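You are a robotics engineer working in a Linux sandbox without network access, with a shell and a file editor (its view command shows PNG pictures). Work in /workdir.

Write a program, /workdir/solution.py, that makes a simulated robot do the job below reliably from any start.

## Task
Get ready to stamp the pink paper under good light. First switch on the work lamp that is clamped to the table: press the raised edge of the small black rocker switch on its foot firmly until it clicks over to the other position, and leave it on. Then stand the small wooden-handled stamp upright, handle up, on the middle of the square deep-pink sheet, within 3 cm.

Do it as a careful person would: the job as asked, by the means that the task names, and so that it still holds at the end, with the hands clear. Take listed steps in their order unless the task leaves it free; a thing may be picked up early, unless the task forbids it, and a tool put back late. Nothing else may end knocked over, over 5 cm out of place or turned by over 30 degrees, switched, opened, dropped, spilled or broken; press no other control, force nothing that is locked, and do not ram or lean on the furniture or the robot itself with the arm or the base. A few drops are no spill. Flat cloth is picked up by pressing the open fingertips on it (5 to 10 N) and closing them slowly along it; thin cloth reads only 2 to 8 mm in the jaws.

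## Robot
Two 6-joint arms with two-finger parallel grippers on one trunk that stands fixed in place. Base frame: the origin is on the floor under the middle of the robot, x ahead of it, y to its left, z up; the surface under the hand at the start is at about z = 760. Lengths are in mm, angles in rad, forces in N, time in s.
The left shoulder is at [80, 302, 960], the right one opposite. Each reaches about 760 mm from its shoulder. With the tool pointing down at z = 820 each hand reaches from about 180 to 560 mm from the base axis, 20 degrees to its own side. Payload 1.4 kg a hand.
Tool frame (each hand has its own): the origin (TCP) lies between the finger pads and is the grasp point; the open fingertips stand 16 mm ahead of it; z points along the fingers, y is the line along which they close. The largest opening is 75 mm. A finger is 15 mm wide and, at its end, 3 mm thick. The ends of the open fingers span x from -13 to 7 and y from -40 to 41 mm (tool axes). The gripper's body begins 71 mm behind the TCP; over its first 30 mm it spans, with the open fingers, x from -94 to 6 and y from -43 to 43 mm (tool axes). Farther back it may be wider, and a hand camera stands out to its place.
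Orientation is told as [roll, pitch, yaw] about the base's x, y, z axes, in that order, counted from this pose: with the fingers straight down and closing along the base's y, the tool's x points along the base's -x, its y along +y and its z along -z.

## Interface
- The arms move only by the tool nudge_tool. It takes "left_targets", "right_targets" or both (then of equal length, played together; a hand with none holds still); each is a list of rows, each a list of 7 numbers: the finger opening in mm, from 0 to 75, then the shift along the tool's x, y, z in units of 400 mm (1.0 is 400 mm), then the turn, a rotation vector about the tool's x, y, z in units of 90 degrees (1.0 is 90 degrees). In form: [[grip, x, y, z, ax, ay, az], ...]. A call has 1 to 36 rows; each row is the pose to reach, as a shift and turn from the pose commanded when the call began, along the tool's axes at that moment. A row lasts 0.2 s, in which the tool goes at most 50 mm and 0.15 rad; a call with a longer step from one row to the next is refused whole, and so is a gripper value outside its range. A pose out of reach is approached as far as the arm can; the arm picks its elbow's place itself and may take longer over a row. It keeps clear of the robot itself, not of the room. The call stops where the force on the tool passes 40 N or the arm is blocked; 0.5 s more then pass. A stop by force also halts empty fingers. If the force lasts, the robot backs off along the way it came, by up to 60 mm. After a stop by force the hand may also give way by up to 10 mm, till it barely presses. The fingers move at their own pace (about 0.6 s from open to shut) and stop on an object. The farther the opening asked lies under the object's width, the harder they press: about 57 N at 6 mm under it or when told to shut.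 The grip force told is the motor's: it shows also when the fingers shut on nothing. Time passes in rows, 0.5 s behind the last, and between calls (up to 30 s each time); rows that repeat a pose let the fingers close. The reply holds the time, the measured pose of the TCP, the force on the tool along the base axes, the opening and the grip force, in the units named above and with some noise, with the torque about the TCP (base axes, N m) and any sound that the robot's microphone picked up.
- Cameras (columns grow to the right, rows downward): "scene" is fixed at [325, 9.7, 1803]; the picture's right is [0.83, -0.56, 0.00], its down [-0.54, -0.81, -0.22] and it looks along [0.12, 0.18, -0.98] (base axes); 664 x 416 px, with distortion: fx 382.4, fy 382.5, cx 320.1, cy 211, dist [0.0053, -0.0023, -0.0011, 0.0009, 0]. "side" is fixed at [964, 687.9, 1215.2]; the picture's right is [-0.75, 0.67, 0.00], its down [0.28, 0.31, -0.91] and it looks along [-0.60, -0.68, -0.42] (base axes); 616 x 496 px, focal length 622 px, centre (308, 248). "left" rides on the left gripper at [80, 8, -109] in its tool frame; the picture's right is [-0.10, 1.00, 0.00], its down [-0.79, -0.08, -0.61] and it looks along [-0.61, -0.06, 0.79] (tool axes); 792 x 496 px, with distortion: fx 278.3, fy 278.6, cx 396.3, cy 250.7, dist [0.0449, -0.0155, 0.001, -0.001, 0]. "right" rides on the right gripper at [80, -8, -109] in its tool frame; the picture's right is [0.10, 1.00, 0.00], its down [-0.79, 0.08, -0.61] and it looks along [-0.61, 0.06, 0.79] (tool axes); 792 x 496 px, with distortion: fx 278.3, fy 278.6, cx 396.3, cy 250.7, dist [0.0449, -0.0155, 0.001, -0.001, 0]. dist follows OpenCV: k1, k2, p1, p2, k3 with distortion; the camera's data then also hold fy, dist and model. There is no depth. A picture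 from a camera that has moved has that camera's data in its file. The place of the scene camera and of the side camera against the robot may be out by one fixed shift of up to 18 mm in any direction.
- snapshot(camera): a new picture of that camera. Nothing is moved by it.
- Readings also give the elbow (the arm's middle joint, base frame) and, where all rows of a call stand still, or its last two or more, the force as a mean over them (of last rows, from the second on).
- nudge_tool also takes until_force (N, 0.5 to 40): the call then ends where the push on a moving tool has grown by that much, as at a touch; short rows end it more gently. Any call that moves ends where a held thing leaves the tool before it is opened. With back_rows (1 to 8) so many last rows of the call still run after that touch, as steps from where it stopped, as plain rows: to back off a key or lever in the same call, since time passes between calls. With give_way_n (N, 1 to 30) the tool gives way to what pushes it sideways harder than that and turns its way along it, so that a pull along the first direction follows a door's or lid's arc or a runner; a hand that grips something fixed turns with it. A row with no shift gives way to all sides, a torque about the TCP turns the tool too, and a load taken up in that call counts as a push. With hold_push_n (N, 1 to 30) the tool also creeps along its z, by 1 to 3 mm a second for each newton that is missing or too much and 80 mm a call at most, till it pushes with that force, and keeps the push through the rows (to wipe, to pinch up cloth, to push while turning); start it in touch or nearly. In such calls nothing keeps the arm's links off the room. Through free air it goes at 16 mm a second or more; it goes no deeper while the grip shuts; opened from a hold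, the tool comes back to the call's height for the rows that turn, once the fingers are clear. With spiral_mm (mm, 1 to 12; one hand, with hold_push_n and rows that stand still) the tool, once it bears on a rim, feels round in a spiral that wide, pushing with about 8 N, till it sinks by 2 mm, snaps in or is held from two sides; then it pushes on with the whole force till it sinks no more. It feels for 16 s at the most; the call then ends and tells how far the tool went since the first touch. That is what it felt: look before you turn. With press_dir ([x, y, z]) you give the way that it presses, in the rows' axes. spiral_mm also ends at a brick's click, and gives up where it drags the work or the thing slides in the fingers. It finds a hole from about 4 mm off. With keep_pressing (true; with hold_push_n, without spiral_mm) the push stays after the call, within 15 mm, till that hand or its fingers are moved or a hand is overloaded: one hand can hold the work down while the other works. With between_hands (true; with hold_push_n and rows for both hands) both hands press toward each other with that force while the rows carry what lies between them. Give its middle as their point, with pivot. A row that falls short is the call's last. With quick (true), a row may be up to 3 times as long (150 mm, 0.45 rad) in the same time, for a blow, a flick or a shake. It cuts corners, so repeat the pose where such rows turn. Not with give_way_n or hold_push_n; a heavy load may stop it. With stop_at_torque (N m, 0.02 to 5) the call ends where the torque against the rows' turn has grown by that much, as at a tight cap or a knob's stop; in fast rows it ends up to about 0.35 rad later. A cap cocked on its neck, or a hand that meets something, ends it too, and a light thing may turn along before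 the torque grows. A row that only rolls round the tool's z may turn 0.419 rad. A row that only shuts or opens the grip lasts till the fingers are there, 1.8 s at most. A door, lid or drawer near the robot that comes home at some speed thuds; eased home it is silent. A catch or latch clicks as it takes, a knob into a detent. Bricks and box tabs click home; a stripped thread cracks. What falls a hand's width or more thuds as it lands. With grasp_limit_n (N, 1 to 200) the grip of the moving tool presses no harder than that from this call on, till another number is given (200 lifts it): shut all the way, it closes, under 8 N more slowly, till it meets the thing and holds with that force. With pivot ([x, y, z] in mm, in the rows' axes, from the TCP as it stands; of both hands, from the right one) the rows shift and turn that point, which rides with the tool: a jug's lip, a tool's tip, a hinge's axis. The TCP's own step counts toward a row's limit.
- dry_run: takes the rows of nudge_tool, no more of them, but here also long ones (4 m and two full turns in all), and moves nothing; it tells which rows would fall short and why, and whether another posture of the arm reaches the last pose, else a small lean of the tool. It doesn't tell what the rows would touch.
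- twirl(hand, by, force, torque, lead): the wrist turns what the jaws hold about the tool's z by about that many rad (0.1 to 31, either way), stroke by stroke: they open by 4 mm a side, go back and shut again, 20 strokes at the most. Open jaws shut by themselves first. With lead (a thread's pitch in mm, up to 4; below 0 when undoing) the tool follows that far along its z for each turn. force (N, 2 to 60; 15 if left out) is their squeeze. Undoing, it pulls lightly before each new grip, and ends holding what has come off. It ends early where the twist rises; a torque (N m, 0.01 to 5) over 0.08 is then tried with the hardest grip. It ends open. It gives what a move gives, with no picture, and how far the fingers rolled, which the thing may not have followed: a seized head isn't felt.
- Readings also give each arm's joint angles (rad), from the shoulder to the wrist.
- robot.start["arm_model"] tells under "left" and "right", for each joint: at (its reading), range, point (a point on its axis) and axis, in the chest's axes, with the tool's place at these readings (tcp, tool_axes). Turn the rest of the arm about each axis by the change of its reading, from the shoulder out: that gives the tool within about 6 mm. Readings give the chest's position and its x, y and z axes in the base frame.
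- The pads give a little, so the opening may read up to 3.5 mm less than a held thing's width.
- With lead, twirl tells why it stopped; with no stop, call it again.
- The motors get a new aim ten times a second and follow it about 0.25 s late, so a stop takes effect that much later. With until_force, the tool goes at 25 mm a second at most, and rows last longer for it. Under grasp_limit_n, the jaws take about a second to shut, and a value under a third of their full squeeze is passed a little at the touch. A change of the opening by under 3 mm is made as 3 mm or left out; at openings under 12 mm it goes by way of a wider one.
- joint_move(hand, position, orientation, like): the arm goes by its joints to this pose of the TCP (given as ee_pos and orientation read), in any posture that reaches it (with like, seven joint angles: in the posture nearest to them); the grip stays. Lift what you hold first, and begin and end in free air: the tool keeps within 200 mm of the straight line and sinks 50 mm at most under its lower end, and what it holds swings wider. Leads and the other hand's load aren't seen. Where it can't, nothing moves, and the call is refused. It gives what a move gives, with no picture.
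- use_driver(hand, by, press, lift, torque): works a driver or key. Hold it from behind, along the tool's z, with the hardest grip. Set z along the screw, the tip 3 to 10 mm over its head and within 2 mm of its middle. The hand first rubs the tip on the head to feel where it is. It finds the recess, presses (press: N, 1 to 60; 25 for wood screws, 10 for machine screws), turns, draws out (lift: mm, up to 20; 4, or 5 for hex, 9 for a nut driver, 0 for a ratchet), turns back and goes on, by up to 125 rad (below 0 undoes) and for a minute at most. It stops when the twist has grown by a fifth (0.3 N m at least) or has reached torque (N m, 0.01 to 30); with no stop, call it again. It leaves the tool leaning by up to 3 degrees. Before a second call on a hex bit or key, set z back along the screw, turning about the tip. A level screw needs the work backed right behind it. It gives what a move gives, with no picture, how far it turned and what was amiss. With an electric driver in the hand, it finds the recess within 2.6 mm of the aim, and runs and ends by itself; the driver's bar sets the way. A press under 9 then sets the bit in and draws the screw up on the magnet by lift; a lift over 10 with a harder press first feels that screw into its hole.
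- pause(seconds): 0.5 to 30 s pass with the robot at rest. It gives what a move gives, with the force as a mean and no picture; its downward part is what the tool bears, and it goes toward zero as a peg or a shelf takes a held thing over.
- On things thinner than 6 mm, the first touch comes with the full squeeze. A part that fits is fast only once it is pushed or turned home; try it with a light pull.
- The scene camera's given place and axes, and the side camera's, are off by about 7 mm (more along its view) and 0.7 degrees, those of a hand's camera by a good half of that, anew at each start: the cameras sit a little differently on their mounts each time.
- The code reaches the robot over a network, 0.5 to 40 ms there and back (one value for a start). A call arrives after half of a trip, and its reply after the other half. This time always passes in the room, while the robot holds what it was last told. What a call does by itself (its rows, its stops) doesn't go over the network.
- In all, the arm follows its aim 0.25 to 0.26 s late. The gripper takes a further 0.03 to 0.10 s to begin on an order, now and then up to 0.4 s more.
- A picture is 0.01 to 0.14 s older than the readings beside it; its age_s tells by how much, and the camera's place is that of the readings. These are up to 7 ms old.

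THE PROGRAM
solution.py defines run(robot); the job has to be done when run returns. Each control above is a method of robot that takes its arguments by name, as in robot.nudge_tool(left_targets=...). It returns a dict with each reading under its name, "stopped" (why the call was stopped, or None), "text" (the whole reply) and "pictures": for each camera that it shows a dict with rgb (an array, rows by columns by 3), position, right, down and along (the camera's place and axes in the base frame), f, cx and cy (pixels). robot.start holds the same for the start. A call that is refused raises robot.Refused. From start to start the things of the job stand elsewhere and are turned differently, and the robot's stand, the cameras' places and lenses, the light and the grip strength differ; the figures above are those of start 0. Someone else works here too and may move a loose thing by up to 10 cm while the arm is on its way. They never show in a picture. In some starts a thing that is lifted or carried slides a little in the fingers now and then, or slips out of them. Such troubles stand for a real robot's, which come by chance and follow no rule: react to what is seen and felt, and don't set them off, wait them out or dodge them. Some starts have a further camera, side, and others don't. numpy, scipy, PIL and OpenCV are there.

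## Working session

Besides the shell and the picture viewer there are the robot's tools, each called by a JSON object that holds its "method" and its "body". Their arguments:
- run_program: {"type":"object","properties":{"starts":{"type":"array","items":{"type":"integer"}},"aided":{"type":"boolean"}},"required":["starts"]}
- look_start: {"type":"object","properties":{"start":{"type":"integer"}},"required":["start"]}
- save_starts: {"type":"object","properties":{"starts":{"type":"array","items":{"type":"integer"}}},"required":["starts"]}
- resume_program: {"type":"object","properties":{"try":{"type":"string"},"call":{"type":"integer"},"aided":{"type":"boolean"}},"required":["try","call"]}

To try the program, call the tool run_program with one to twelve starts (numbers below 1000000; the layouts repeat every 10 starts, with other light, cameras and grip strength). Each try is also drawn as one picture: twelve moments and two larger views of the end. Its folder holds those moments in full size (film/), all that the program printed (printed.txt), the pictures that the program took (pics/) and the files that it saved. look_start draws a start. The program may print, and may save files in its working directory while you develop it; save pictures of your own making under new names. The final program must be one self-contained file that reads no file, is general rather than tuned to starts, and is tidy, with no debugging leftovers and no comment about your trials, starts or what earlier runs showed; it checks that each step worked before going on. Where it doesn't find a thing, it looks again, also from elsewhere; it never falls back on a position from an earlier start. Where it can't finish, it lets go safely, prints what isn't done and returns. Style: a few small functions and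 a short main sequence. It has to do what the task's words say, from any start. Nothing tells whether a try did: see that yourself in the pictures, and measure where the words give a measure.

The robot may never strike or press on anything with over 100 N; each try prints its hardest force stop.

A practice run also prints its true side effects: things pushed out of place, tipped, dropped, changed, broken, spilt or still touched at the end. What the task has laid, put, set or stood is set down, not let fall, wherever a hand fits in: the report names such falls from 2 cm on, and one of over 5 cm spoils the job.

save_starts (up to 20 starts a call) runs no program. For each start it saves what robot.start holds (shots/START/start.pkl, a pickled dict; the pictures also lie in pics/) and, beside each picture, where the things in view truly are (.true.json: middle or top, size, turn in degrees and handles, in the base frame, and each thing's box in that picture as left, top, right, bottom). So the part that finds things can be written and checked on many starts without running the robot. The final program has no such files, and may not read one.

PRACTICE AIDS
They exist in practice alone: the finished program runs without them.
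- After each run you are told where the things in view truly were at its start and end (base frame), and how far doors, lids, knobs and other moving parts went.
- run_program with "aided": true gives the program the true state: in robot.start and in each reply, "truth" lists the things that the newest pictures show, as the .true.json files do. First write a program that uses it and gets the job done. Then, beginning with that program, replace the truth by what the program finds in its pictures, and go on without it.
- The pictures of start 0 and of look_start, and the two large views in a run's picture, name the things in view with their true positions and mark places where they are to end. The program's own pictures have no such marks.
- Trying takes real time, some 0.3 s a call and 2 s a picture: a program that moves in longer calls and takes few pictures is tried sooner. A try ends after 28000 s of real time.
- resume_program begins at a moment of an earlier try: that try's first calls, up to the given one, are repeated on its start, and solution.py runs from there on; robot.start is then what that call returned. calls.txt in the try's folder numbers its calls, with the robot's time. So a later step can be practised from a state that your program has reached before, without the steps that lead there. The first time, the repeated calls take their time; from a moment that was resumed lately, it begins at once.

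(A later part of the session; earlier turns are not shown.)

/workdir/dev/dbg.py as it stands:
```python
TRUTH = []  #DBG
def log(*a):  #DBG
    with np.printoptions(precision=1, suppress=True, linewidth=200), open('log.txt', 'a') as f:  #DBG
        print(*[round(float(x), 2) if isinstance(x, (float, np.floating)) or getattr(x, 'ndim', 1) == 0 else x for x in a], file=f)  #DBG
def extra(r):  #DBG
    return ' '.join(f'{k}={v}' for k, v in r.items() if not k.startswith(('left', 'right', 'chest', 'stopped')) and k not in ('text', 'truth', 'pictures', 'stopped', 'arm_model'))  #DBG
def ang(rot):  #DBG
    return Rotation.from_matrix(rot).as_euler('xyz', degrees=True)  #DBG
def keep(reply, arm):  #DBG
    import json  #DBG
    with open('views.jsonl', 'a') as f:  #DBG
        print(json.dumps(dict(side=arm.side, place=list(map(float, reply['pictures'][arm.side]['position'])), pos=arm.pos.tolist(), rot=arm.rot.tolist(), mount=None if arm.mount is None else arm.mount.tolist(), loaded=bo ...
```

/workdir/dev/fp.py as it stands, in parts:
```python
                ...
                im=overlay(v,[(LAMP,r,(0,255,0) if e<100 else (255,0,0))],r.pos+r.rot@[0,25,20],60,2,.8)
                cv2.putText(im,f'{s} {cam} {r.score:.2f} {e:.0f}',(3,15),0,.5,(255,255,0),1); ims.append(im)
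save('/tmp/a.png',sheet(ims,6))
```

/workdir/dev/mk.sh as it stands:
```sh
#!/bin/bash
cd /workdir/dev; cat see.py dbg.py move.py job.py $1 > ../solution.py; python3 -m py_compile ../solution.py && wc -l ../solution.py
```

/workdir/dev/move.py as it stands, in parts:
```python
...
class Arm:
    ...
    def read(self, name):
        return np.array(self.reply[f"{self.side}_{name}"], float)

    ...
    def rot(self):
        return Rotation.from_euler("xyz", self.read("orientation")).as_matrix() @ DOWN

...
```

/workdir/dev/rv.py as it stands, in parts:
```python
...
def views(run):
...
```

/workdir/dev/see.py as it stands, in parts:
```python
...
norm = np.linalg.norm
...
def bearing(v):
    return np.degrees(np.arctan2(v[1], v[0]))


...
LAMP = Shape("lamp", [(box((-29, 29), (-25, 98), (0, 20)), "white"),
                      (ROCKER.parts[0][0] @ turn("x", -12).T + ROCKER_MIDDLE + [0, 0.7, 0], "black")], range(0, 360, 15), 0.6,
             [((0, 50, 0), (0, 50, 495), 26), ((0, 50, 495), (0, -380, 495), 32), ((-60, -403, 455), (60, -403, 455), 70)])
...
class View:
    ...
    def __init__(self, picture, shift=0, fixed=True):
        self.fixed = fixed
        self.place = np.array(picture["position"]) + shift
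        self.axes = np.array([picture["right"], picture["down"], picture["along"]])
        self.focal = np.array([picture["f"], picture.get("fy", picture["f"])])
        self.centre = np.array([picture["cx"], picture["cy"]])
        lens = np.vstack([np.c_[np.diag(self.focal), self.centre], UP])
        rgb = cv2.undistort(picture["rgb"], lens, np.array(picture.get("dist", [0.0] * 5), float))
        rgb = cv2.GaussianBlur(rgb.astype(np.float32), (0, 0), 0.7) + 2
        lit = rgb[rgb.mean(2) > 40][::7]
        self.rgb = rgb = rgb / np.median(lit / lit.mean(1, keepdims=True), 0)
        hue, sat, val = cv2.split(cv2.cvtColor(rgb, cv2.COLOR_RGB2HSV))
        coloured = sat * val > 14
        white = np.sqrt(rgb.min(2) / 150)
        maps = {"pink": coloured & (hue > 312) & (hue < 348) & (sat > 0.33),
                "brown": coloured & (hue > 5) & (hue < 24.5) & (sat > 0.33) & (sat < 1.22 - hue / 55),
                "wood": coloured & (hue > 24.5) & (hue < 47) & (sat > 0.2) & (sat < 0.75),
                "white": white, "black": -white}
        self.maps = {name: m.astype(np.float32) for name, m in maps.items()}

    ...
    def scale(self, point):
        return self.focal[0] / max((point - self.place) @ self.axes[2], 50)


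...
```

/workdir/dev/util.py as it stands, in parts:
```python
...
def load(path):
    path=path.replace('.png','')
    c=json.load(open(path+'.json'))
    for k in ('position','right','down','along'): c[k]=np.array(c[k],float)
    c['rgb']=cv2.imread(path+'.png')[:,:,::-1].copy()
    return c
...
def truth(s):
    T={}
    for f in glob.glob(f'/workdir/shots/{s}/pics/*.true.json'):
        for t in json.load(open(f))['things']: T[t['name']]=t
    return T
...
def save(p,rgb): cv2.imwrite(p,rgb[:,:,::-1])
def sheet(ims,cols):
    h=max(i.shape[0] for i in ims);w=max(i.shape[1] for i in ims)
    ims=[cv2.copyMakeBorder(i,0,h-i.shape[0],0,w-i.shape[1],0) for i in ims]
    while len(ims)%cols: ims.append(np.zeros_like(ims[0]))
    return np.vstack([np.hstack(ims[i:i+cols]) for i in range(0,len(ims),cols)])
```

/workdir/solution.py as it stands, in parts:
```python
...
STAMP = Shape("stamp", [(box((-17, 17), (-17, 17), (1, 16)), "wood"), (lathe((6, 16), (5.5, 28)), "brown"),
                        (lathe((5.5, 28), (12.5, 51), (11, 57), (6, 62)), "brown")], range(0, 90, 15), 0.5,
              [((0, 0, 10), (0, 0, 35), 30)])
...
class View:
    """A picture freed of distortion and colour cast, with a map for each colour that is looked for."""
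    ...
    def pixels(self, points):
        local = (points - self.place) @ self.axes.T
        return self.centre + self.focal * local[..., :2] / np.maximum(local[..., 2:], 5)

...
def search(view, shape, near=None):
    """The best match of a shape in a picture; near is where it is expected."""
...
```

```bash
cd /workdir/runs; cut -c1-150 021_start29/log.txt | head -75
```

```text
   l  [288.3 400.  909.5] [-0.  0. 24.] F [-2.5 -1.7 -1.2] w 74.2  t=58.8
   r  [ 288.1 -406.6  909.5] [ -0.   0. -25.] F [ 2.1 -0.3 -0.4] w 75.0  t=59.5
found lamp True [477.9 276.7 768.3] 0.76
found stamp True [178.3 -20.9 759.5] 0.76
found pink sheet True [615.  132.8 752.8] 0.86
plan carry left 0.5 0 29.28 -30.0 10.23 -115.94
  to [359.1 160.5 950. ]
   l  [364.9 163.3 952.4] [ -1. -61. -23.] F [-1.   0.9  2.5] w 74.2  t=64.7
fingers left [ 8.   2.6 -3.1] 0.54
  to [207.1 -15.9 874.5]
   l  [206.7 -12.4 869.5] [-0. 29. 10.] F [-3.2  3.2  0.3] w 74.2  t=69.2
see stamp [187.2 -29.1 769.2] [ 4.1 -3.1 66.5] 0.85
   miss [ 11.1 -15.6  14.5]
  to [205.9 -32.8 857. ]
   l  [205.8 -33.3 857.2] [ 6. 32. 13.] F [-1.8  1.9  0.5] w 74.2  t=70.6
see stamp [187.7 -30.  774.3] [ 3.9 -3.  65.3] 0.84
   miss [ 0.4 -0.3  4.9]
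 travel left legs 1 here/there 8.41 0.98
  to [198.3 -33.9 847.1]
   l  [199.1 -34.3 848.2] [ 6. 32. 13.] F [ 0.9 -1.3  1.3] w 74.2  t=72.0
see stamp [187.8 -30.5 774.2] [ 4.1 -3.1 65.5] 0.82
   miss [-0.6 -0.3 -1.2]
 travel left legs 1 here/there 1.79 -4.52
  to [192.8 -34.8 836.2]
   l  [193.3 -36.6 838. ] [ 5. 31. 13.] F [ 1.1 -0.6  0.9] w 74.2  t=73.4
see stamp [187.8 -30.9 774.4] [ 4.2 -2.4 65.1] 0.77
   miss [-0.2  1.8 -1.5]
  to [189.2 -35.  829.3]
   l  [190.  -33.9 829.2] [ 6. 32. 13.] F [0.9 0.1 1.3] w 74.2  t=74.8
   l  [189.3 -33.9 828.3] [ 6. 32. 14.] F [0.2 1.1 1.4] w 23.0  t=76.3
  to [200.  -33.9 849.3]
   l  [194.6 -33.5 842.4] [ 7. 32. 14.] F [-2.3  1.1 -2.1] w 23.0  t=77.7
 travel left legs 2 here/there 3.82 65.7
  to [295.7 131.8 845.8]
   l  [295.9 130.6 846.3] [  6.  32. -49.] F [ 2.5 -3.7 -2.2] w 23.0  t=83.3
  to [396.8  57.  849.3]
   l  [397.6  58.2 846.9] [   6.   32. -112.] F [ 1.9 -3.  -2.1] w 23.0  t=88.8
TROUBLE the stamp needs another grip
  to [397.6  58.2 843.3]
   l  [397.4  57.4 845.2] [   7.   32. -112.] F [ 2.8 -3.9 -0.7] w 23.0  t=89.9
   l 2 [399.2  54.7 826.2] [   8.   31. -111.] F [ 0.  -1.1  2.5] w 23.0  t=92.5
touched -2.1
  to [399.2  54.7 832.2]
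   l  [398.9  55.  826.6] [   8.   31. -111.] F [ 1.1 -1.6  0.9] w 23.0  t=93.6
   l  [399.1  55.4 826.7] [   8.   32. -112.] F [ 0.6 -0.6  0.9] w 75.0  t=95.2
  to [379.9  29.4 886.7]
   l  [378.6  33.1 877.3] [   6.   33. -113.] F [-0.2  0.5 -2.2] w 75.0  t=96.7
 travel left legs 2 here/there 42.6 87.31
  to [232.6 219.4 893.6]
   l  [233.9 214.7 897.7] [ 15.  14. -42.] F [ 2.4 -2.9  1.3] w 75.0  t=100.2
  to [286.6 405.7 910. ]
   l  [280.1 407.3 907.9] [-0. -0. 25.] F [-2.4 -1.9 -0.6] w 75.0  t=103.8
found pink sheet True [614.6 132.1 754.1] 0.86
  to [259.2 132.9 980. ]
   l  [263.8 132.8 981.8] [ -0.  -0. -39.] F [-1.1  1.8 -1.1] w 75.0  t=107.2
  to [286.6 405.7 910. ]
   l  [284.3 405.5 909.8] [ 0.  0. 25.] F [-3.2 -2.1 -0.4] w 75.0  t=110.6
found stamp False [397.8  65.2 753.9] 0.74
plan carry left 1 0 58.48 30.0 -34.8 -16.84
  to [371.5  82.5 866.3]
   l  [369.3  86.3 866.3] [ -0. -30. -35.] F [-2.7  1.9 -0.4] w 75.0  t=114.3
see stamp [397.7  49.2 752. ] [ 2.4  2.5 30.7] 0.84
   miss [  4.2 -18.8  -1.9]
  to [386.3  59.4 837.6]
   l  [389.4  59.4 841. ] [ -1. -28. -35.] F [-2.5  2.1 -0.1] w 75.0  t=115.9
see stamp [397.6  48.1 754.7] [ 2.4  2.7 29.7] 0.85
   miss [-2.9 -1.1 -0.8]
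  to [391.8  54.2 825.2]
   l  [390.6  56.5 823.6] [ -1. -26. -34.] F [-2.7  2.2  0.7] w 75.0  t=117.3
see stamp [398.   47.7 755.5] [ 2.4  2.8 29.9] 0.86
   miss [ 1.7 -2.7  2.4]
  to [396.1  50.9 815.2]
   l  [396.9  48.3 816. ] [ -2. -27. -34.] F [-3.6  4.2  1.5] w 75.0  t=118.8
see stamp [397.8  48.1 756.1] [ 2.2  2.6 29.7] 0.87
   miss [-1.3  3.  -0.1]
```

View /workdir/runs/021_start29/film.png

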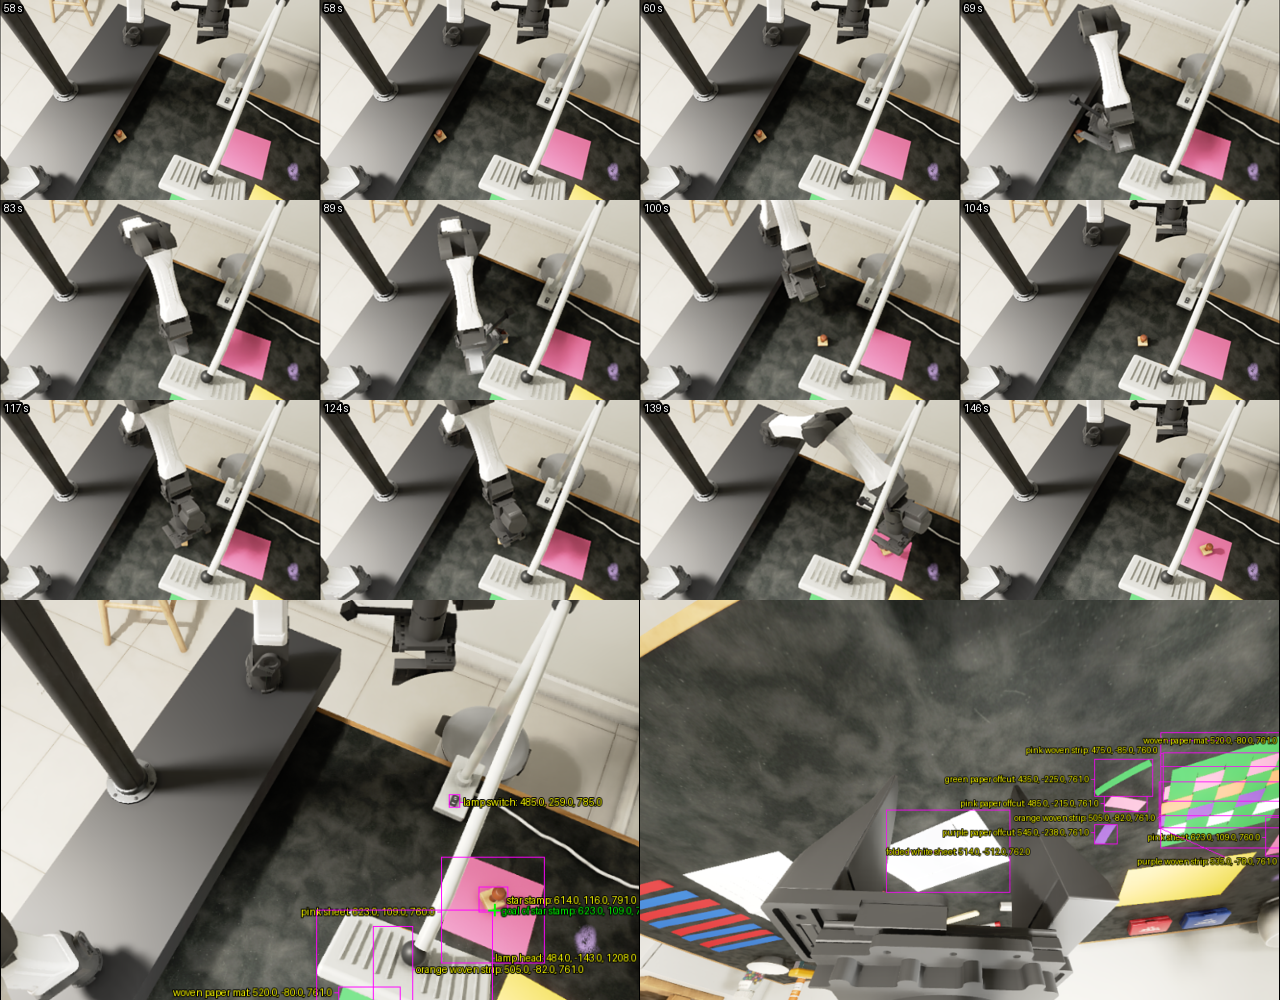

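```bash
cd /workdir/dev; ls ../runs/021_start29/pics/*scene.png; cat > t13.py <<'E'
import sys; sys.path.insert(0,'..')
from solution import *
from util import load,proj,save,sheet
np.set_printoptions(precision=2,suppress=True)
c=load(sys.argv[1]); v=View(c); s=search(v,STAMP); print(s.pos,s.score)
u=v.pixels(np.array([float(sys.argv[2]),float(sys.argv[3]),785])).astype(int)
sl=np.s_[u[1]-35:u[1]+35,u[0]-35:u[0]+35]
hsv=cv2.cvtColor(v.rgb,cv2.COLOR_RGB2HSV)[sl]
ims=[np.clip(v.rgb[sl],0,255).astype('uint8'),(np.dstack([v.maps['brown'][sl],v.maps['wood'][sl],v.maps['pink'][sl]])*255).astype('uint8')]
save('/tmp/a.png',cv2.resize(np.hstack(ims),None,fx=7,fy=7,interpolation=0))
np.set_printoptions(linewidth=250)
print(hsv[20:50:2,20:50:2,0].astype(int)); print((100*hsv[20:50:2,20:50:2,1]).astype(int))
E
python3 t13.py $(ls ../runs/021_start29/pics/*scene.png | tail -1) 388 72
```

```text
../runs/021_start29/pics/041_scene.png
../runs/021_start29/pics/044_scene.png
../runs/021_start29/pics/045_scene.png
../runs/021_start29/pics/076_scene.png
[390.17  63.09 760.69] 0.4916509840456142
[[76 70 73 70 80 84 76 70 68 72 74 73 71 74 77]
 [78 83 71 79 84 90 73 61 70 71 72 73 77 75 79]
 [81 77 76 78 80 86 73 60 65 77 71 63 71 72 68]
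 [76 76 81 86 77 71 64 52 53 66 67 67 62 62 73]
 [69 69 74 75 67 49 29 23 23 26 38 67 65 69 75]
 [62 62 57 53 40 24 19 18 18 18 20 34 61 75 73]
 [52 49 43 40 31 21 19 18 18 18 18 20 32 70 75]
 [51 41 41 41 32 23 20 19 18 18 17 16 18 52 74]
 [51 39 41 42 34 25 21 19 18 18 17 17 18 34 71]
 [43 38 41 43 35 26 23 21 20 18 18 20 22 32 64]
 [41 38 40 42 38 28 23 22 21 20 22 25 30 37 52]
 [41 37 39 41 40 31 24 23 23 24 27 31 34 38 46]
 [39 37 39 42 42 35 27 25 27 30 33 35 35 33 43]
 [46 36 37 41 42 40 33 31 35 37 38 37 37 35 38]
 [40 35 34 39 41 41 40 41 43 43 42 41 38 37 35]]
[[ 6  6  7  6  6  8  7  6  6  7  7  7  6  5  5]
 [ 7  7  5  6  7  7  7  6  7  7  7  6  6  6  5]
 [ 6  7  7  7  7  7  7  6  6  6  7  5  6  7  5]
 [ 6  6  7  8  8  6  6  9  7  7  6  6  6  7  6]
 [ 5  6  6  7  9 11 19 27 30 24 11  7  5  6  6]
 [ 6  5  7 10 18 37 45 51 50 45 36 19  6  6  5]
 [ 6 10 20 29 40 50 54 55 56 55 52 34 14  7  7]
 [ 7 20 17 21 30 52 52 53 55 56 54 47 25  8  7]
 [10 26 19 23 33 56 49 50 54 55 55 53 35 12  9]
 [12 31 23 27 35 57 56 49 51 53 59 56 46 28 14]
 [12 35 27 30 34 52 63 60 58 60 68 52 49 40 15]
 [12 38 26 25 29 41 62 64 65 64 55 41 46 49 18]
 [ 8 31 22 19 23 31 54 64 59 43 39 36 44 52 19]
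 [ 9 29 19 15 18 21 29 38 32 29 31 30 38 61 24]
 [ 9 32 19 12 14 16 18 19 19 19 19 20 26 61 27]]
```

View /tmp/a.png

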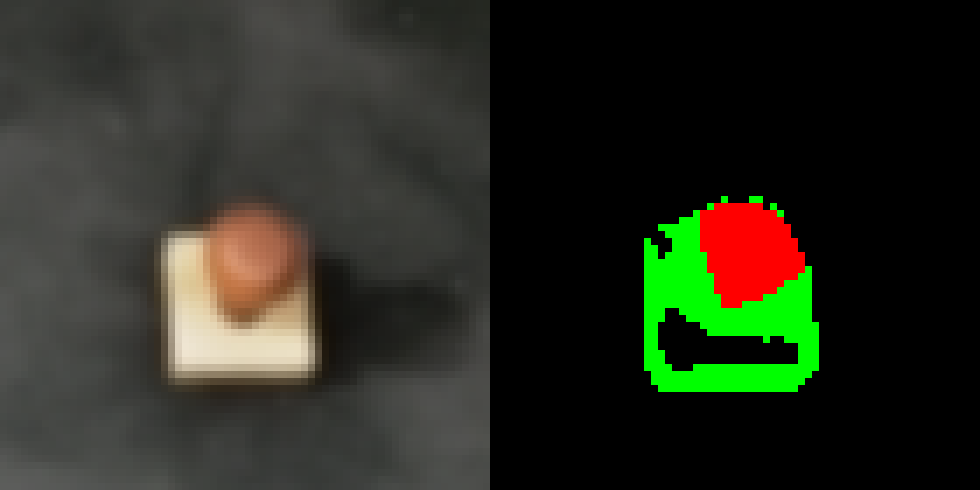

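```bash
cd /workdir/dev; python3 - <<'E'
def sub(f,a,b):
    s=open(f).read(); assert s.count(a)==1,(f,a,s.count(a)); open(f,'w').write(s.replace(a,b))
sub('see.py','(sat > 0.2) & (sat < 0.75)','(sat > np.minimum(0.2, 0.6 - val / 450)) & (sat < 0.75)')
E
./mk.sh; cat > t14.py <<'E'
import sys,glob,importlib; sys.path.insert(0,'..')
import numpy as np
import see as new, see_v4 as old
from util import load
from multiprocessing import Pool
def one(f):
    c=load(f); out=[]
    for m in (old,new):
        v=m.View(c,0,'scene' in f); s=m.search(v,m.STAMP); out.append(s)
    return f,out
if __name__=='__main__':
    fs=[]
    for r in sorted(glob.glob('../runs/01[789]*')+glob.glob('../runs/021*')):
        sc=sorted(glob.glob(r+'/pics/*scene.png')); fs+=sc[2:3]+sc[3:][-1:]
        h=sorted(glob.glob(r+'/pics/*left.png')+glob.glob(r+'/pics/*right.png')); h=[x for x in h if x>sc[min(2,len(sc)-1)]]
        fs+=h[1:2]+h[-1:]
    with Pool(2) as p:
        res=p.map(one,fs)
    for kind in ('scene','hand'):
        print(kind)
        for f,(a,b) in res:
            if ('scene' in f)==(kind=='scene'): print(f[8:].replace('/pics','').replace('.png',''),f'{a.score:.2f}>{b.score:.2f} d{np.linalg.norm(a.pos-b.pos):.1f}',end=' | ')
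        print()
E
time python3 t14.py
```

```text
677 ../solution.py
scene
018_start15/035_scene 0.75>0.75 d0.0 | 018_start16/028_scene 0.78>0.78 d0.0 | 018_start20/028_scene 0.70>0.70 d0.0 | 018_start20/038_scene 0.65>0.67 d0.9 | 018_start24/030_scene 0.86>0.86 d0.0 | 018_start27/031_scene 0.82>0.82 d0.0 | 018_start33/030_scene 0.74>0.75 d0.0 | 019_start12/033_scene 0.80>0.80 d0.0 | 019_start17/032_scene 0.82>0.82 d0.0 | 019_start18/050_scene 0.80>0.80 d0.0 | 019_start21/034_scene 0.55>0.64 d0.4 | 019_start23/030_scene 0.83>0.83 d0.0 | 019_start25/032_scene 0.71>0.71 d0.0 | 019_start25/037_scene 0.76>0.76 d0.0 | 019_start26/030_scene 0.84>0.84 d0.0 | 019_start28/033_scene 0.66>0.66 d0.0 | 019_start29/033_scene 0.70>0.70 d0.0 | 019_start29/045_scene 0.78>0.78 d0.0 | 019_start30/028_scene 0.74>0.74 d0.0 | 021_start29/045_scene 0.76>0.76 d0.0 | 021_start29/076_scene 0.49>0.71 d0.7 | 
hand
017_start0/008_left 0.00>0.00 d0.0 | 017_start0/024_left 0.00>0.00 d0.0 | 017_start1/009_left 0.88>0.88 d0.0 | 017_start1/029_left 0.00>0.00 d0.0 | 017_start14/009_right 0.00>0.00 d0.0 | 017_start14/027_right 0.00>0.00 d0.0 | 017_start3/009_left 0.14>0.17 d16.0 | 017_start3/027_left 0.00>0.00 d0.0 | 018_start15/040_left 0.89>0.89 d0.0 | 018_start15/066_left 0.12>0.12 d0.0 | 018_start16/034_right 0.00>0.00 d0.0 | 018_start16/059_right 0.00>0.00 d0.0 | 018_start20/034_left 0.00>0.00 d0.0 | 018_start20/069_left 0.00>0.00 d0.0 | 018_start24/036_right 0.00>0.00 d0.0 | 018_start24/061_right 0.00>0.00 d0.0 | 018_start27/036_left 0.87>0.87 d0.0 | 018_start27/062_left 0.68>0.68 d0.0 | 018_start33/035_right 0.89>0.89 d0.0 | 018_start33/063_right 0.73>0.73 d0.0 | 019_start12/038_left 0.91>0.91 d0.0 | 019_start12/063_left 0.00>0.00 d0.0 | 019_start17/037_left 0.77>0.77 d0.0 | 019_start17/063_left 0.00>0.00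 d0.0 | 019_start18/055_left 0.92>0.92 d0.0 | 019_start18/081_left 0.00>0.00 d0.0 | 019_start21/039_left 0.83>0.88 d0.5 | 019_start21/065_left 0.00>0.00 d0.0 | 019_start23/035_right 0.89>0.89 d0.0 | 019_start23/068_right 0.00>0.00 d0.0 | 019_start25/039_right 0.00>0.00 d0.0 | 019_start25/070_right 0.00>0.00 d0.0 | 019_start26/036_right 0.00>0.00 d0.0 | 019_start26/061_right 0.00>0.00 d0.0 | 019_start28/038_left 0.93>0.93 d0.0 | 019_start28/064_left 0.13>0.13 d0.0 | 019_start29/036_left 0.84>0.84 d0.0 | 019_start30/033_left 0.91>0.91 d0.0 | 019_start30/058_left 0.00>0.00 d0.0 | 021_start29/050_left 0.84>0.84 d0.0 | 021_start29/110_left 0.77>0.77 d0.0 | 
real	0m8.315s
user	0m11.799s
sys	0m0.763s
```

```bash
cd /workdir/runs; python3 - <<'E'
import glob,json,re
for r in sorted(glob.glob('01[89]*')+glob.glob('021*')):
    out=[]
    for l in open(r+'/views.jsonl'):
        v=json.loads(l)
        if v['loaded']:
            t=[t for t in v['truth'] or [] if t['name']=='star stamp']
            if t: out.append((int(t[0]['centre'][2]-791),t[0]['tilt']))
    print(r,out,re.findall(r'touched (\S+)',open(r+'/log.txt').read()), re.findall(r'true (\[.*\])',open(r+'/log.txt').read()))
E
```

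```text
018_start15 [(1, 3), (32, 8), (21, 7), (2, 8)] ['2.6'] ['[-13.   8.  31.]']
018_start16 [(0, 1), (29, 2), (19, 2), (0, 2)] ['4.1'] ['[-14.   3.  31.]']
018_start20 [(0, 0), (37, 1), (25, 1), (0, 2)] ['-1.0'] ['[-15.   3.  32.]']
018_start24 [(0, 1), (32, 4), (24, 5), (1, 6)] ['0.0'] ['[-1.  5. 31.]']
018_start27 [(1, 4), (32, 3), (23, 3), (1, 4)] ['0.5'] ['[-7.  8. 31.]']
018_start33 [(0, 1), (38, 1), (18, 1), (0, 2)] ['2.3'] ['[-7. -7. 31.]']
019_start12 [(0, 0), (32, 1), (21, 1), (0, 0)] ['0.3'] ['[-11.   6.  31.]']
019_start17 [(0, 2), (36, 2), (21, 2), (0, 2)] ['1.0'] ['[ -4. -11.  31.]']
019_start18 [(0, 2), (33, 1), (22, 0), (0, 1)] ['0.2'] ['[-16.   9.  31.]']
019_start21 [(0, 1), (36, 1), (25, 2), (0, 2)] ['-1.2'] ['[-14.  -6.  31.]']
019_start23 [(0, 2), (38, 3), (22, 3), (4, 4), (34, 3), (1, 3)] ['2.1'] ['[-8. -4. 31.]']
019_start25 [(0, 1), (34, 1), (22, 2), (0, 2)] ['-0.3'] ['[-11.  -8.  31.]']
019_start26 [(0, 2), (28, 2), (17, 2), (0, 1)] ['4.7'] ['[-10.  -1.  31.]']
019_start28 [(1, 1), (32, 0), (21, 1), (0, 0)] ['0.8'] ['[-11.   4.  31.]']
019_start29 [] [] []
019_start30 [(0, 2), (33, 5), (23, 4), (1, 4)] ['1.7'] ['[-16.   7.  31.]']
021_start29 [(0, 2), (1, 5), (0, 1), (35, 1), (22, 1), (0, 1)] ['-2.1', '-0.1'] ['[-9.  7. 31.]']
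```

{"method": "save_starts", "body": {"starts": [40,41,42,43,44,45,46,47,48,49,50,51,52,53,54,55,56,57,58,59]}}

```text
shots/40: start.pkl, pics/000_scene.true.json, pics/000_right.true.json, pics/000_left.true.json, pics/000_side.true.json
shots/41: start.pkl, pics/000_scene.true.json, pics/000_right.true.json, pics/000_left.true.json, pics/000_side.true.json
shots/42: start.pkl, pics/000_scene.true.json, pics/000_right.true.json, pics/000_left.true.json, pics/000_side.true.json
shots/43: start.pkl, pics/000_scene.true.json, pics/000_right.true.json, pics/000_left.true.json, pics/000_side.true.json
shots/44: start.pkl, pics/000_scene.true.json, pics/000_right.true.json, pics/000_left.true.json, pics/000_side.true.json
shots/45: start.pkl, pics/000_scene.true.json, pics/000_right.true.json, pics/000_left.true.json, pics/000_side.true.json
shots/46: start.pkl, pics/000_scene.true.json, pics/000_right.true.json, pics/000_left.true.json, pics/000_side.true.json
shots/47: start.pkl, pics/000_scene.true.json, pics/000_right.true.json, pics/000_left.true.json, pics/000_side.true.json
shots/48: start.pkl, pics/000_scene.true.json, pics/000_right.true.json, pics/000_left.true.json, pics/000_side.true.json
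shots/49: start.pkl, pics/000_scene.true.json, pics/000_right.true.json, pics/000_left.true.json, pics/000_side.true.json
shots/50: start.pkl, pics/000_scene.true.json, pics/000_right.true.json, pics/000_left.true.json, pics/000_side.true.json
shots/51: start.pkl, pics/000_scene.true.json, pics/000_right.true.json, pics/000_left.true.json, pics/000_side.true.json
shots/52: start.pkl, pics/000_scene.true.json, pics/000_right.true.json, pics/000_left.true.json, pics/000_side.true.json
shots/53: start.pkl, pics/000_scene.true.json, pics/000_right.true.json, pics/000_left.true.json, pics/000_side.true.json
shots/54: start.pkl, pics/000_scene.true.json, pics/000_right.true.json, pics/000_left.true.json, pics/000_side.true.json
shots/55: start.pkl, pics/000_scene.true.json, pics/000_right.true.json, pics/000_left.true.json, pics/000_side.true.json
shots/56: start.pkl, pics/000_scene.true.json, pics/000_right.true.json, pics/000_left.true.json, pics/000_side.true.json
shots/57: start.pkl, pics/000_scene.true.json, pics/000_right.true.json, pics/000_left.true.json, pics/000_side.true.json
shots/58: start.pkl, pics/000_scene.true.json, pics/000_right.true.json, pics/000_left.true.json, pics/000_side.true.json
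shots/59: start.pkl, pics/000_scene.true.json, pics/000_right.true.json, pics/000_left.true.json, pics/000_side.true.json
```

{"method": "save_starts", "body": {"starts": [60,61,62,63,64,65,66,67,68,69,70,71,72,73,74,75,76,77,78,79]}}

```text
shots/60: start.pkl, pics/000_scene.true.json, pics/000_right.true.json, pics/000_left.true.json, pics/000_side.true.json
shots/61: start.pkl, pics/000_scene.true.json, pics/000_right.true.json, pics/000_left.true.json, pics/000_side.true.json
shots/62: start.pkl, pics/000_scene.true.json, pics/000_right.true.json, pics/000_left.true.json, pics/000_side.true.json
shots/63: start.pkl, pics/000_scene.true.json, pics/000_right.true.json, pics/000_left.true.json, pics/000_side.true.json
shots/64: start.pkl, pics/000_scene.true.json, pics/000_right.true.json, pics/000_left.true.json, pics/000_side.true.json
shots/65: start.pkl, pics/000_scene.true.json, pics/000_right.true.json, pics/000_left.true.json, pics/000_side.true.json
shots/66: start.pkl, pics/000_scene.true.json, pics/000_right.true.json, pics/000_left.true.json, pics/000_side.true.json
shots/67: start.pkl, pics/000_scene.true.json, pics/000_right.true.json, pics/000_left.true.json, pics/000_side.true.json
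shots/68: start.pkl, pics/000_scene.true.json, pics/000_right.true.json, pics/000_left.true.json, pics/000_side.true.json
shots/69: start.pkl, pics/000_scene.true.json, pics/000_right.true.json, pics/000_left.true.json, pics/000_side.true.json
shots/70: start.pkl, pics/000_scene.true.json, pics/000_right.true.json, pics/000_left.true.json, pics/000_side.true.json
shots/71: start.pkl, pics/000_scene.true.json, pics/000_right.true.json, pics/000_left.true.json, pics/000_side.true.json
shots/72: start.pkl, pics/000_scene.true.json, pics/000_right.true.json, pics/000_left.true.json, pics/000_side.true.json
shots/73: start.pkl, pics/000_scene.true.json, pics/000_right.true.json, pics/000_left.true.json, pics/000_side.true.json
shots/74: start.pkl, pics/000_scene.true.json, pics/000_right.true.json, pics/000_left.true.json, pics/000_side.true.json
shots/75: start.pkl, pics/000_scene.true.json, pics/000_right.true.json, pics/000_left.true.json, pics/000_side.true.json
shots/76: start.pkl, pics/000_scene.true.json, pics/000_right.true.json, pics/000_left.true.json, pics/000_side.true.json
shots/77: start.pkl, pics/000_scene.true.json, pics/000_right.true.json, pics/000_left.true.json, pics/000_side.true.json
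shots/78: start.pkl, pics/000_scene.true.json, pics/000_right.true.json, pics/000_left.true.json, pics/000_side.true.json
shots/79: start.pkl, pics/000_scene.true.json, pics/000_right.true.json, pics/000_left.true.json, pics/000_side.true.json
```

{"method": "save_starts", "body": {"starts": [80,81,82,83,84,85,86,87,88,89,90,91,92,93,94,95,96,97,98,99]}}

```text
shots/80: start.pkl, pics/000_scene.true.json, pics/000_right.true.json, pics/000_left.true.json, pics/000_side.true.json
shots/81: start.pkl, pics/000_scene.true.json, pics/000_right.true.json, pics/000_left.true.json, pics/000_side.true.json
shots/82: start.pkl, pics/000_scene.true.json, pics/000_right.true.json, pics/000_left.true.json, pics/000_side.true.json
shots/83: start.pkl, pics/000_scene.true.json, pics/000_right.true.json, pics/000_left.true.json, pics/000_side.true.json
shots/84: start.pkl, pics/000_scene.true.json, pics/000_right.true.json, pics/000_left.true.json, pics/000_side.true.json
shots/85: start.pkl, pics/000_scene.true.json, pics/000_right.true.json, pics/000_left.true.json, pics/000_side.true.json
shots/86: start.pkl, pics/000_scene.true.json, pics/000_right.true.json, pics/000_left.true.json, pics/000_side.true.json
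shots/87: start.pkl, pics/000_scene.true.json, pics/000_right.true.json, pics/000_left.true.json, pics/000_side.true.json
shots/88: start.pkl, pics/000_scene.true.json, pics/000_right.true.json, pics/000_left.true.json, pics/000_side.true.json
shots/89: start.pkl, pics/000_scene.true.json, pics/000_right.true.json, pics/000_left.true.json, pics/000_side.true.json
shots/90: start.pkl, pics/000_scene.true.json, pics/000_right.true.json, pics/000_left.true.json, pics/000_side.true.json
shots/91: start.pkl, pics/000_scene.true.json, pics/000_right.true.json, pics/000_left.true.json, pics/000_side.true.json
shots/92: start.pkl, pics/000_scene.true.json, pics/000_right.true.json, pics/000_left.true.json, pics/000_side.true.json
shots/93: start.pkl, pics/000_scene.true.json, pics/000_right.true.json, pics/000_left.true.json, pics/000_side.true.json
shots/94: start.pkl, pics/000_scene.true.json, pics/000_right.true.json, pics/000_left.true.json, pics/000_side.true.json
shots/95: start.pkl, pics/000_scene.true.json, pics/000_right.true.json, pics/000_left.true.json, pics/000_side.true.json
shots/96: start.pkl, pics/000_scene.true.json, pics/000_right.true.json, pics/000_left.true.json, pics/000_side.true.json
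shots/97: start.pkl, pics/000_scene.true.json, pics/000_right.true.json, pics/000_left.true.json, pics/000_side.true.json
shots/98: start.pkl, pics/000_scene.true.json, pics/000_right.true.json, pics/000_left.true.json, pics/000_side.true.json
shots/99: start.pkl, pics/000_scene.true.json, pics/000_right.true.json, pics/000_left.true.json, pics/000_side.true.json
```

```bash
cd /workdir/dev; cat tsee.py; ls ../shots | wc -l
```

```text
from util import *
import see, time, sys
np.set_printoptions(precision=0,suppress=True,linewidth=220)
lo,hi=int(sys.argv[1]),int(sys.argv[2])
for s in range(lo,hi):
    T=truth(s%10)
    for name,shape in(('lamp switch',see.LAMP),('star stamp',see.STAMP),('pink sheet',see.SHEET)):
        out=[]
        for cam in('scene','left','right'):
            try: c=load(f'../shots/{s}/pics/000_{cam}')
            except FileNotFoundError: continue
            t=time.time(); v=see.View(c,0,cam in('scene','side')); r=see.search(v,shape)
            if r.score>0.2:
                e=r.pos-np.r_[T[name].get('pivot',T[name]['centre'])[:2],760]
                out.append(f"{cam[:2]} {r.score:.2f} {str(e):16s} y{np.degrees(np.arctan2(r.rot[1,0],r.rot[0,0])):4.0f}{'!!' if np.linalg.norm(e)>60 else '  '}")
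            else: out.append(f'{cam[:2]} -'.ljust(32))
        print(f'{s:2d}',name[:6],' | '.join(out))
80
```

```bash
cd /workdir/dev; cat > tsee2.py <<'E'
from util import *
import see, sys
from multiprocessing import Pool
np.set_printoptions(precision=0,suppress=True,linewidth=220)
SH=(('lamp switch',see.LAMP),('star stamp',see.STAMP),('pink sheet',see.SHEET))
def one(s):
    T={**truth(s%10),**truth(s)}; out=[]
    for cam in('scene','left','right'):
        c=load(f'../shots/{s}/pics/000_{cam}'); v=see.View(c,0,cam=='scene')
        for name,shape in SH:
            r=see.search(v,shape); e=r.pos-np.r_[T[name]['centre'][:2],760]
            out.append((s,cam,name,r.score,shape.enough,e,see.bearing(r.rot[:,0])))
    return out
if __name__=='__main__':
    with Pool(2) as p: R=sum(p.map(one,range(40,100)),[])
    for name,_ in SH:
        print(name)
        sc=[r for r in R if r[2]==name and r[1]=='scene']
        print('  scene scores',sorted(round(r[3],2) for r in sc)[:25])
        print('  scene missed',[(r[0],round(r[3],2),int(np.linalg.norm(r[5]))) for r in sc if r[3]<=r[4]])
        print('  scene max err',sorted(int(np.linalg.norm(r[5])) for r in sc if r[3]>r[4])[-6:])
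        print('  false',[(r[0],r[1],round(r[3],2),r[5]) for r in R if r[2]==name and r[3]>0.7*r[4] and np.linalg.norm(r[5])>60])
        if name=='lamp switch': print('  yaw',sorted(int(r[6]) for r in R if r[2]==name and r[3]>r[4]))
        print('  none at start',[s for s in range(40,100) if not any(r[3]>r[4] for r in R if r[0]==s and r[2]==name)])
E
time python3 tsee2.py
```

```text
lamp switch
  scene scores [np.float64(0.52), np.float64(0.54), np.float64(0.58), np.float64(0.58), np.float64(0.64), np.float64(0.67), np.float64(0.67), np.float64(0.68), np.float64(0.7), np.float64(0.71), np.float64(0.73), np.float64(0.74), np.float64(0.75), np.float64(0.76), np.float64(0.77), np.float64(0.77), np.float64(0.77), np.float64(0.78), np.float64(0.79), np.float64(0.8), np.float64(0.8), np.float64(0.8), np.float64(0.8), np.float64(0.81), np.float64(0.81)]
  scene missed [(72, np.float64(0.54), 408), (75, np.float64(0.58), 396), (88, np.float64(0.52), 9), (99, np.float64(0.58), 813)]
  scene max err [24, 25, 27, 28, 29, 34]
  false [(40, 'right', np.float64(0.44), array([-264., -713.,   13.])), (43, 'right', np.float64(0.55), array([-130., -540.,   -8.])), (44, 'right', np.float64(0.54), array([-190., -570.,   -8.])), (46, 'right', np.float64(0.54), array([-140., -551.,   18.])), (47, 'right', np.float64(0.52), array([-151., -543.,  -16.])), (50, 'right', np.float64(0.42), array([-239., -760.,   20.])), (52, 'right', np.float64(0.45), array([-117., -605.,   41.])), (53, 'right', np.float64(0.55), array([-140., -363.,  -56.])), (54, 'left', np.float64(0.54), array([ 25.,  21., -51.])), (54, 'right', np.float64(0.52), array([-174., -567.,  -15.])), (56, 'right', np.float64(0.53), array([-132., -542.,   18.])), (57, 'right', np.float64(0.48), array([-122., -391.,   -2.])), (58, 'right',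 np.float64(0.43), array([  82., -746.,   25.])), (59, 'right', np.float64(0.47), array([-191., -388.,   37.])), (60, 'right', np.float64(0.45), array([-123., -942.,  -40.])), (63, 'right', np.float64(0.53), array([-125., -549.,    4.])), (64, 'right', np.float64(0.53), array([-184., -569.,  -12.])), (66, 'right', np.float64(0.54), array([-136., -540.,   15.])), (67, 'right', np.float64(0.53), array([-159., -543.,  -17.])), (68, 'right', np.float64(0.43), array([  76., -745.,   28.])), (70, 'right', np.float64(0.46), array([-125., -945.,  -44.])), (72, 'scene', np.float64(0.54), array([-212., -349.,    0.])), (72, 'right', np.float64(0.48), array([ -10., -286.,  -13.])), (73, 'right', np.float64(0.54), array([-128., -559.,  -11.])), (74, 'right', np.float64(0.5), array([-181., -581.,  -19.])), (75, 'scene', np.float64(0.58), array([391., -69.,  -7.])), (76, 'right', np.float64(0.48), array([-113., -583.,   -7.])), (77, 'right', np.float64(0.51), array([-158., -538.,  -17.])), (79, 'right', np.float64(0.45), array([-193., -376.,   21.])), (80, 'right', np.float64(0.46), array([-232., -718.,    5.])), (83, 'right', np.float64(0.55), array([-129., -554.,   -4.])), (84, 'right', np.float64(0.54), array([-185., -567.,   -4.])), (86, 'right', np.float64(0.52), array([-136., -561.,   11.])), (87, 'right', np.float64(0.55), array([-155., -540.,  -17.])), (88, 'right', np.float64(0.44), array([ 145., -633.,  -15.])), (90, 'right', np.float64(0.45), array([-287., -404.,  -24.])), (92, 'left', np.float64(0.53), array([-202., -145.,   43.])), (92, 'right', np.float64(0.45), array([-117., -599.,   41.])), (93, 'right', np.float64(0.55), array([-157., -360.,  -49.])), (95, 'right', np.float64(0.45), array([  12., -207.,   50.])), (96, 'right', np.float64(0.47), array([-221., -286.,   34.])),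 (97, 'right', np.float64(0.54), array([-151., -552.,  -26.])), (98, 'right', np.float64(0.54), array([ 148., -636.,  -14.])), (99, 'scene', np.float64(0.58), array([-179., -793.,    0.]))]
  yaw [-43, -26, -24, -19, -5, -5, -2, -2, -2, -2, -2, -2, -2, -1, -1, -1, -1, -1, -1, -1, 0, 0, 0, 0, 0, 0, 0, 0, 0, 0, 0, 0, 0, 0, 0, 0, 0, 0, 0, 0, 0, 0, 0, 0, 0, 0, 0, 0, 0, 0, 0, 0, 0, 0, 0, 0, 0, 0, 0, 0, 0, 0, 0, 0, 0, 0, 0, 0, 0, 0, 0, 0, 0, 0, 0, 0, 0, 0, 0, 0, 1, 1, 1, 1, 1, 1, 1, 1, 1, 1, 1, 1, 1, 2, 2, 2, 2, 2, 2, 2, 2, 2, 2, 3, 3, 3, 3, 3, 3, 3, 3, 3, 3, 3, 3, 3, 3, 3, 3, 4, 4, 5, 5, 5]
  none at start []
star stamp
  scene scores [np.float64(0.26), np.float64(0.38), np.float64(0.57), np.float64(0.57), np.float64(0.61), np.float64(0.63), np.float64(0.65), np.float64(0.66), np.float64(0.66), np.float64(0.67), np.float64(0.68), np.float64(0.7), np.float64(0.71), np.float64(0.71), np.float64(0.72), np.float64(0.72), np.float64(0.72), np.float64(0.72), np.float64(0.72), np.float64(0.72), np.float64(0.73), np.float64(0.73), np.float64(0.73), np.float64(0.73), np.float64(0.73)]
  scene missed [(67, np.float64(0.38), 34), (99, np.float64(0.26), 751)]
  scene max err [21, 22, 23, 27, 28, 32]
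  false []
  none at start []
pink sheet
  scene scores [np.float64(0.62), np.float64(0.69), np.float64(0.71), np.float64(0.71), np.float64(0.71), np.float64(0.71), np.float64(0.72), np.float64(0.73), np.float64(0.73), np.float64(0.74), np.float64(0.74), np.float64(0.74), np.float64(0.75), np.float64(0.75), np.float64(0.78), np.float64(0.86), np.float64(0.86), np.float64(0.87), np.float64(0.9), np.float64(0.91), np.float64(0.91), np.float64(0.92), np.float64(0.92), np.float64(0.92), np.float64(0.92)]
  scene missed []
  scene max err [26, 27, 27, 31, 33, 40]
  false [(41, 'left', np.float64(0.47), array([103.,   7., -98.])), (42, 'right', np.float64(0.92), array([ 37.,  18., -55.])), (43, 'left', np.float64(0.51), array([ 65.,  23., -24.])), (44, 'left', np.float64(0.62), array([ 61.,  12., -71.])), (45, 'right', np.float64(0.94), array([ 41.,  21., -49.])), (46, 'left', np.float64(0.69), array([ 104.,   12., -111.])), (48, 'left', np.float64(0.52), array([134.,  24., -70.])), (49, 'right', np.float64(0.85), array([ 60., -12., -61.])), (50, 'right', np.float64(0.96), array([-46.,   3., -47.])), (55, 'left', np.float64(0.49), array([ 77.,  44., -16.])), (57, 'left', np.float64(0.74), array([ 67.,  -0., -17.])), (60, 'right', np.float64(0.96), array([-38.,   1., -55.])), (61, 'left', np.float64(0.43), array([102.,  17., -98.])), (65, 'left', np.float64(0.45), array([177.,  28., -85.])), (65, 'right', np.float64(0.95), array([ 78.,  26., -92.])), (69, 'left', np.float64(0.58), array([ 28.,  13., -62.])), (69, 'right', np.float64(0.88), array([ 55., -10., -67.])), (70, 'right', np.float64(0.96), array([-44.,   3., -41.])), (71, 'left', np.float64(0.48), array([  87.,    8., -100.])), (75, 'left', np.float64(0.48), array([129.,  47., -39.])), (76, 'left', np.float64(0.64), array([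  90.,   22., -104.])), (77, 'left', np.float64(0.49), array([133.,  21., -59.])), (80, 'right', np.float64(0.96), array([-45.,   1., -44.])), (82, 'right', np.float64(0.92), array([ 64.,  28., -69.])), (83, 'right', np.float64(0.91), array([ 52.,  26., -20.])), (85, 'left', np.float64(0.48), array([ 85.,  40., -13.])), (86, 'left', np.float64(0.66), array([ 104.,   15., -102.])), (88, 'right', np.float64(0.66), array([ 3., 73.,  4.])), (89, 'left', np.float64(0.59), array([ 38.,  35., -72.])), (92, 'left', np.float64(0.42), array([ 136., -146., -145.])), (95, 'left', np.float64(0.47), array([117.,  55., -21.])), (96, 'left', np.float64(0.56), array([ 34.,  23., -59.])), (98, 'left', np.float64(0.55), array([43., 49., -6.])), (99, 'right', np.float64(0.73), array([ 50., -31., -50.]))]
  none at start []
real	1m4.805s
user	1m59.649s
sys	0m1.007s
```

```bash
cd /workdir/dev; cat > t15.py <<'E'
from util import *
import see, sys
from multiprocessing import Pool
np.set_printoptions(precision=0,suppress=True,linewidth=220)
def one(a):
    s,cam=a
    T={**truth(s%10),**truth(s)}
    c=load(f'../shots/{s}/pics/000_{cam}'); v=see.View(c,0,cam=='scene'); r=see.search(v,see.LAMP)
    t=np.r_[T['lamp switch']['centre'][:2],760]
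    ims=[]
    for pos in (r.pos,t):
        u=v.pixels(pos+[0,15,20]); k=v.scale(pos); 
        M=np.array([[1.2/k,0,100-1.2/k*u[0]],[0,1.2/k,100-1.2/k*u[1]]])
        im=cv2.warpAffine(np.clip(v.rgb,0,255).astype('uint8'),M,(200,200),flags=cv2.INTER_CUBIC)
        if pos is r.pos:
            for corners,_ in see.LAMP.parts:
                h=cv2.convexHull((v.pixels(r.pos+corners@r.rot.T)@M[:,:2].T+M[:,2]).astype(np.int32)); cv2.polylines(im,[h],True,(255,0,0),1)
            cv2.putText(im,f'{s} {cam} {r.score:.2f}',(2,14),0,.5,(0,255,0),1)
        ims.append(im)
    return s,cam,r.score,see.bearing(r.rot[:,0]),np.linalg.norm(r.pos-t),np.hstack(ims)
if __name__=='__main__':
    with Pool(2) as p: R=p.map(one,[(s,c) for s in range(40,100) for c in ('scene','left')]+[(43,'right'),(53,'right'),(98,'right'),(57,'right')])
    pick=[r for r in R if (r[1]=='scene' and r[2]<0.69) or (r[2]>0.6 and abs(r[3])>10) or r[1]=='right']
    for r in pick: print(r[:2],np.round(r[2:5],2))
    print('left',sorted(round(float(r[2]),2) for r in R if r[1]=='left' and r[4]<60))
    save('/tmp/a.png',sheet([r[5] for r in pick],3))
E
python3 t15.py
```

```text
(41, 'scene') [ 1.  1. 24.]
(42, 'scene') [ 1.  0. 13.]
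(50, 'left') [  1. -25.  52.]
(70, 'left') [  1. -26.  50.]
(72, 'scene') [   1. -111.  408.]
(74, 'scene') [ 1.  1. 15.]
(75, 'scene') [   1. -178.  397.]
(77, 'scene') [ 1. -1.  7.]
(80, 'left') [  1. -20.  54.]
(88, 'scene') [ 1.  0. 10.]
(90, 'left') [  1. -44.  50.]
(99, 'scene') [   1. -156.  813.]
(43, 'right') [  1. 180. 556.]
(53, 'right') [   1. -150.  393.]
(98, 'right') [  1.  75. 653.]
(57, 'right') [  0.  84. 410.]
left [0.44, 0.52, 0.53, 0.6, 0.62, 0.64, 0.65, 0.65, 0.66, 0.66, 0.68, 0.68, 0.68, 0.69, 0.69, 0.7, 0.71, 0.72, 0.72, 0.72, 0.73, 0.74, 0.75, 0.75, 0.76, 0.78, 0.78, 0.78, 0.79, 0.79, 0.79, 0.8, 0.81, 0.82, 0.82, 0.83, 0.83, 0.84, 0.84, 0.84, 0.84, 0.84, 0.84, 0.84, 0.85, 0.85, 0.85, 0.85, 0.85, 0.85, 0.85, 0.85, 0.85, 0.85, 0.85, 0.86, 0.86, 0.86]
```

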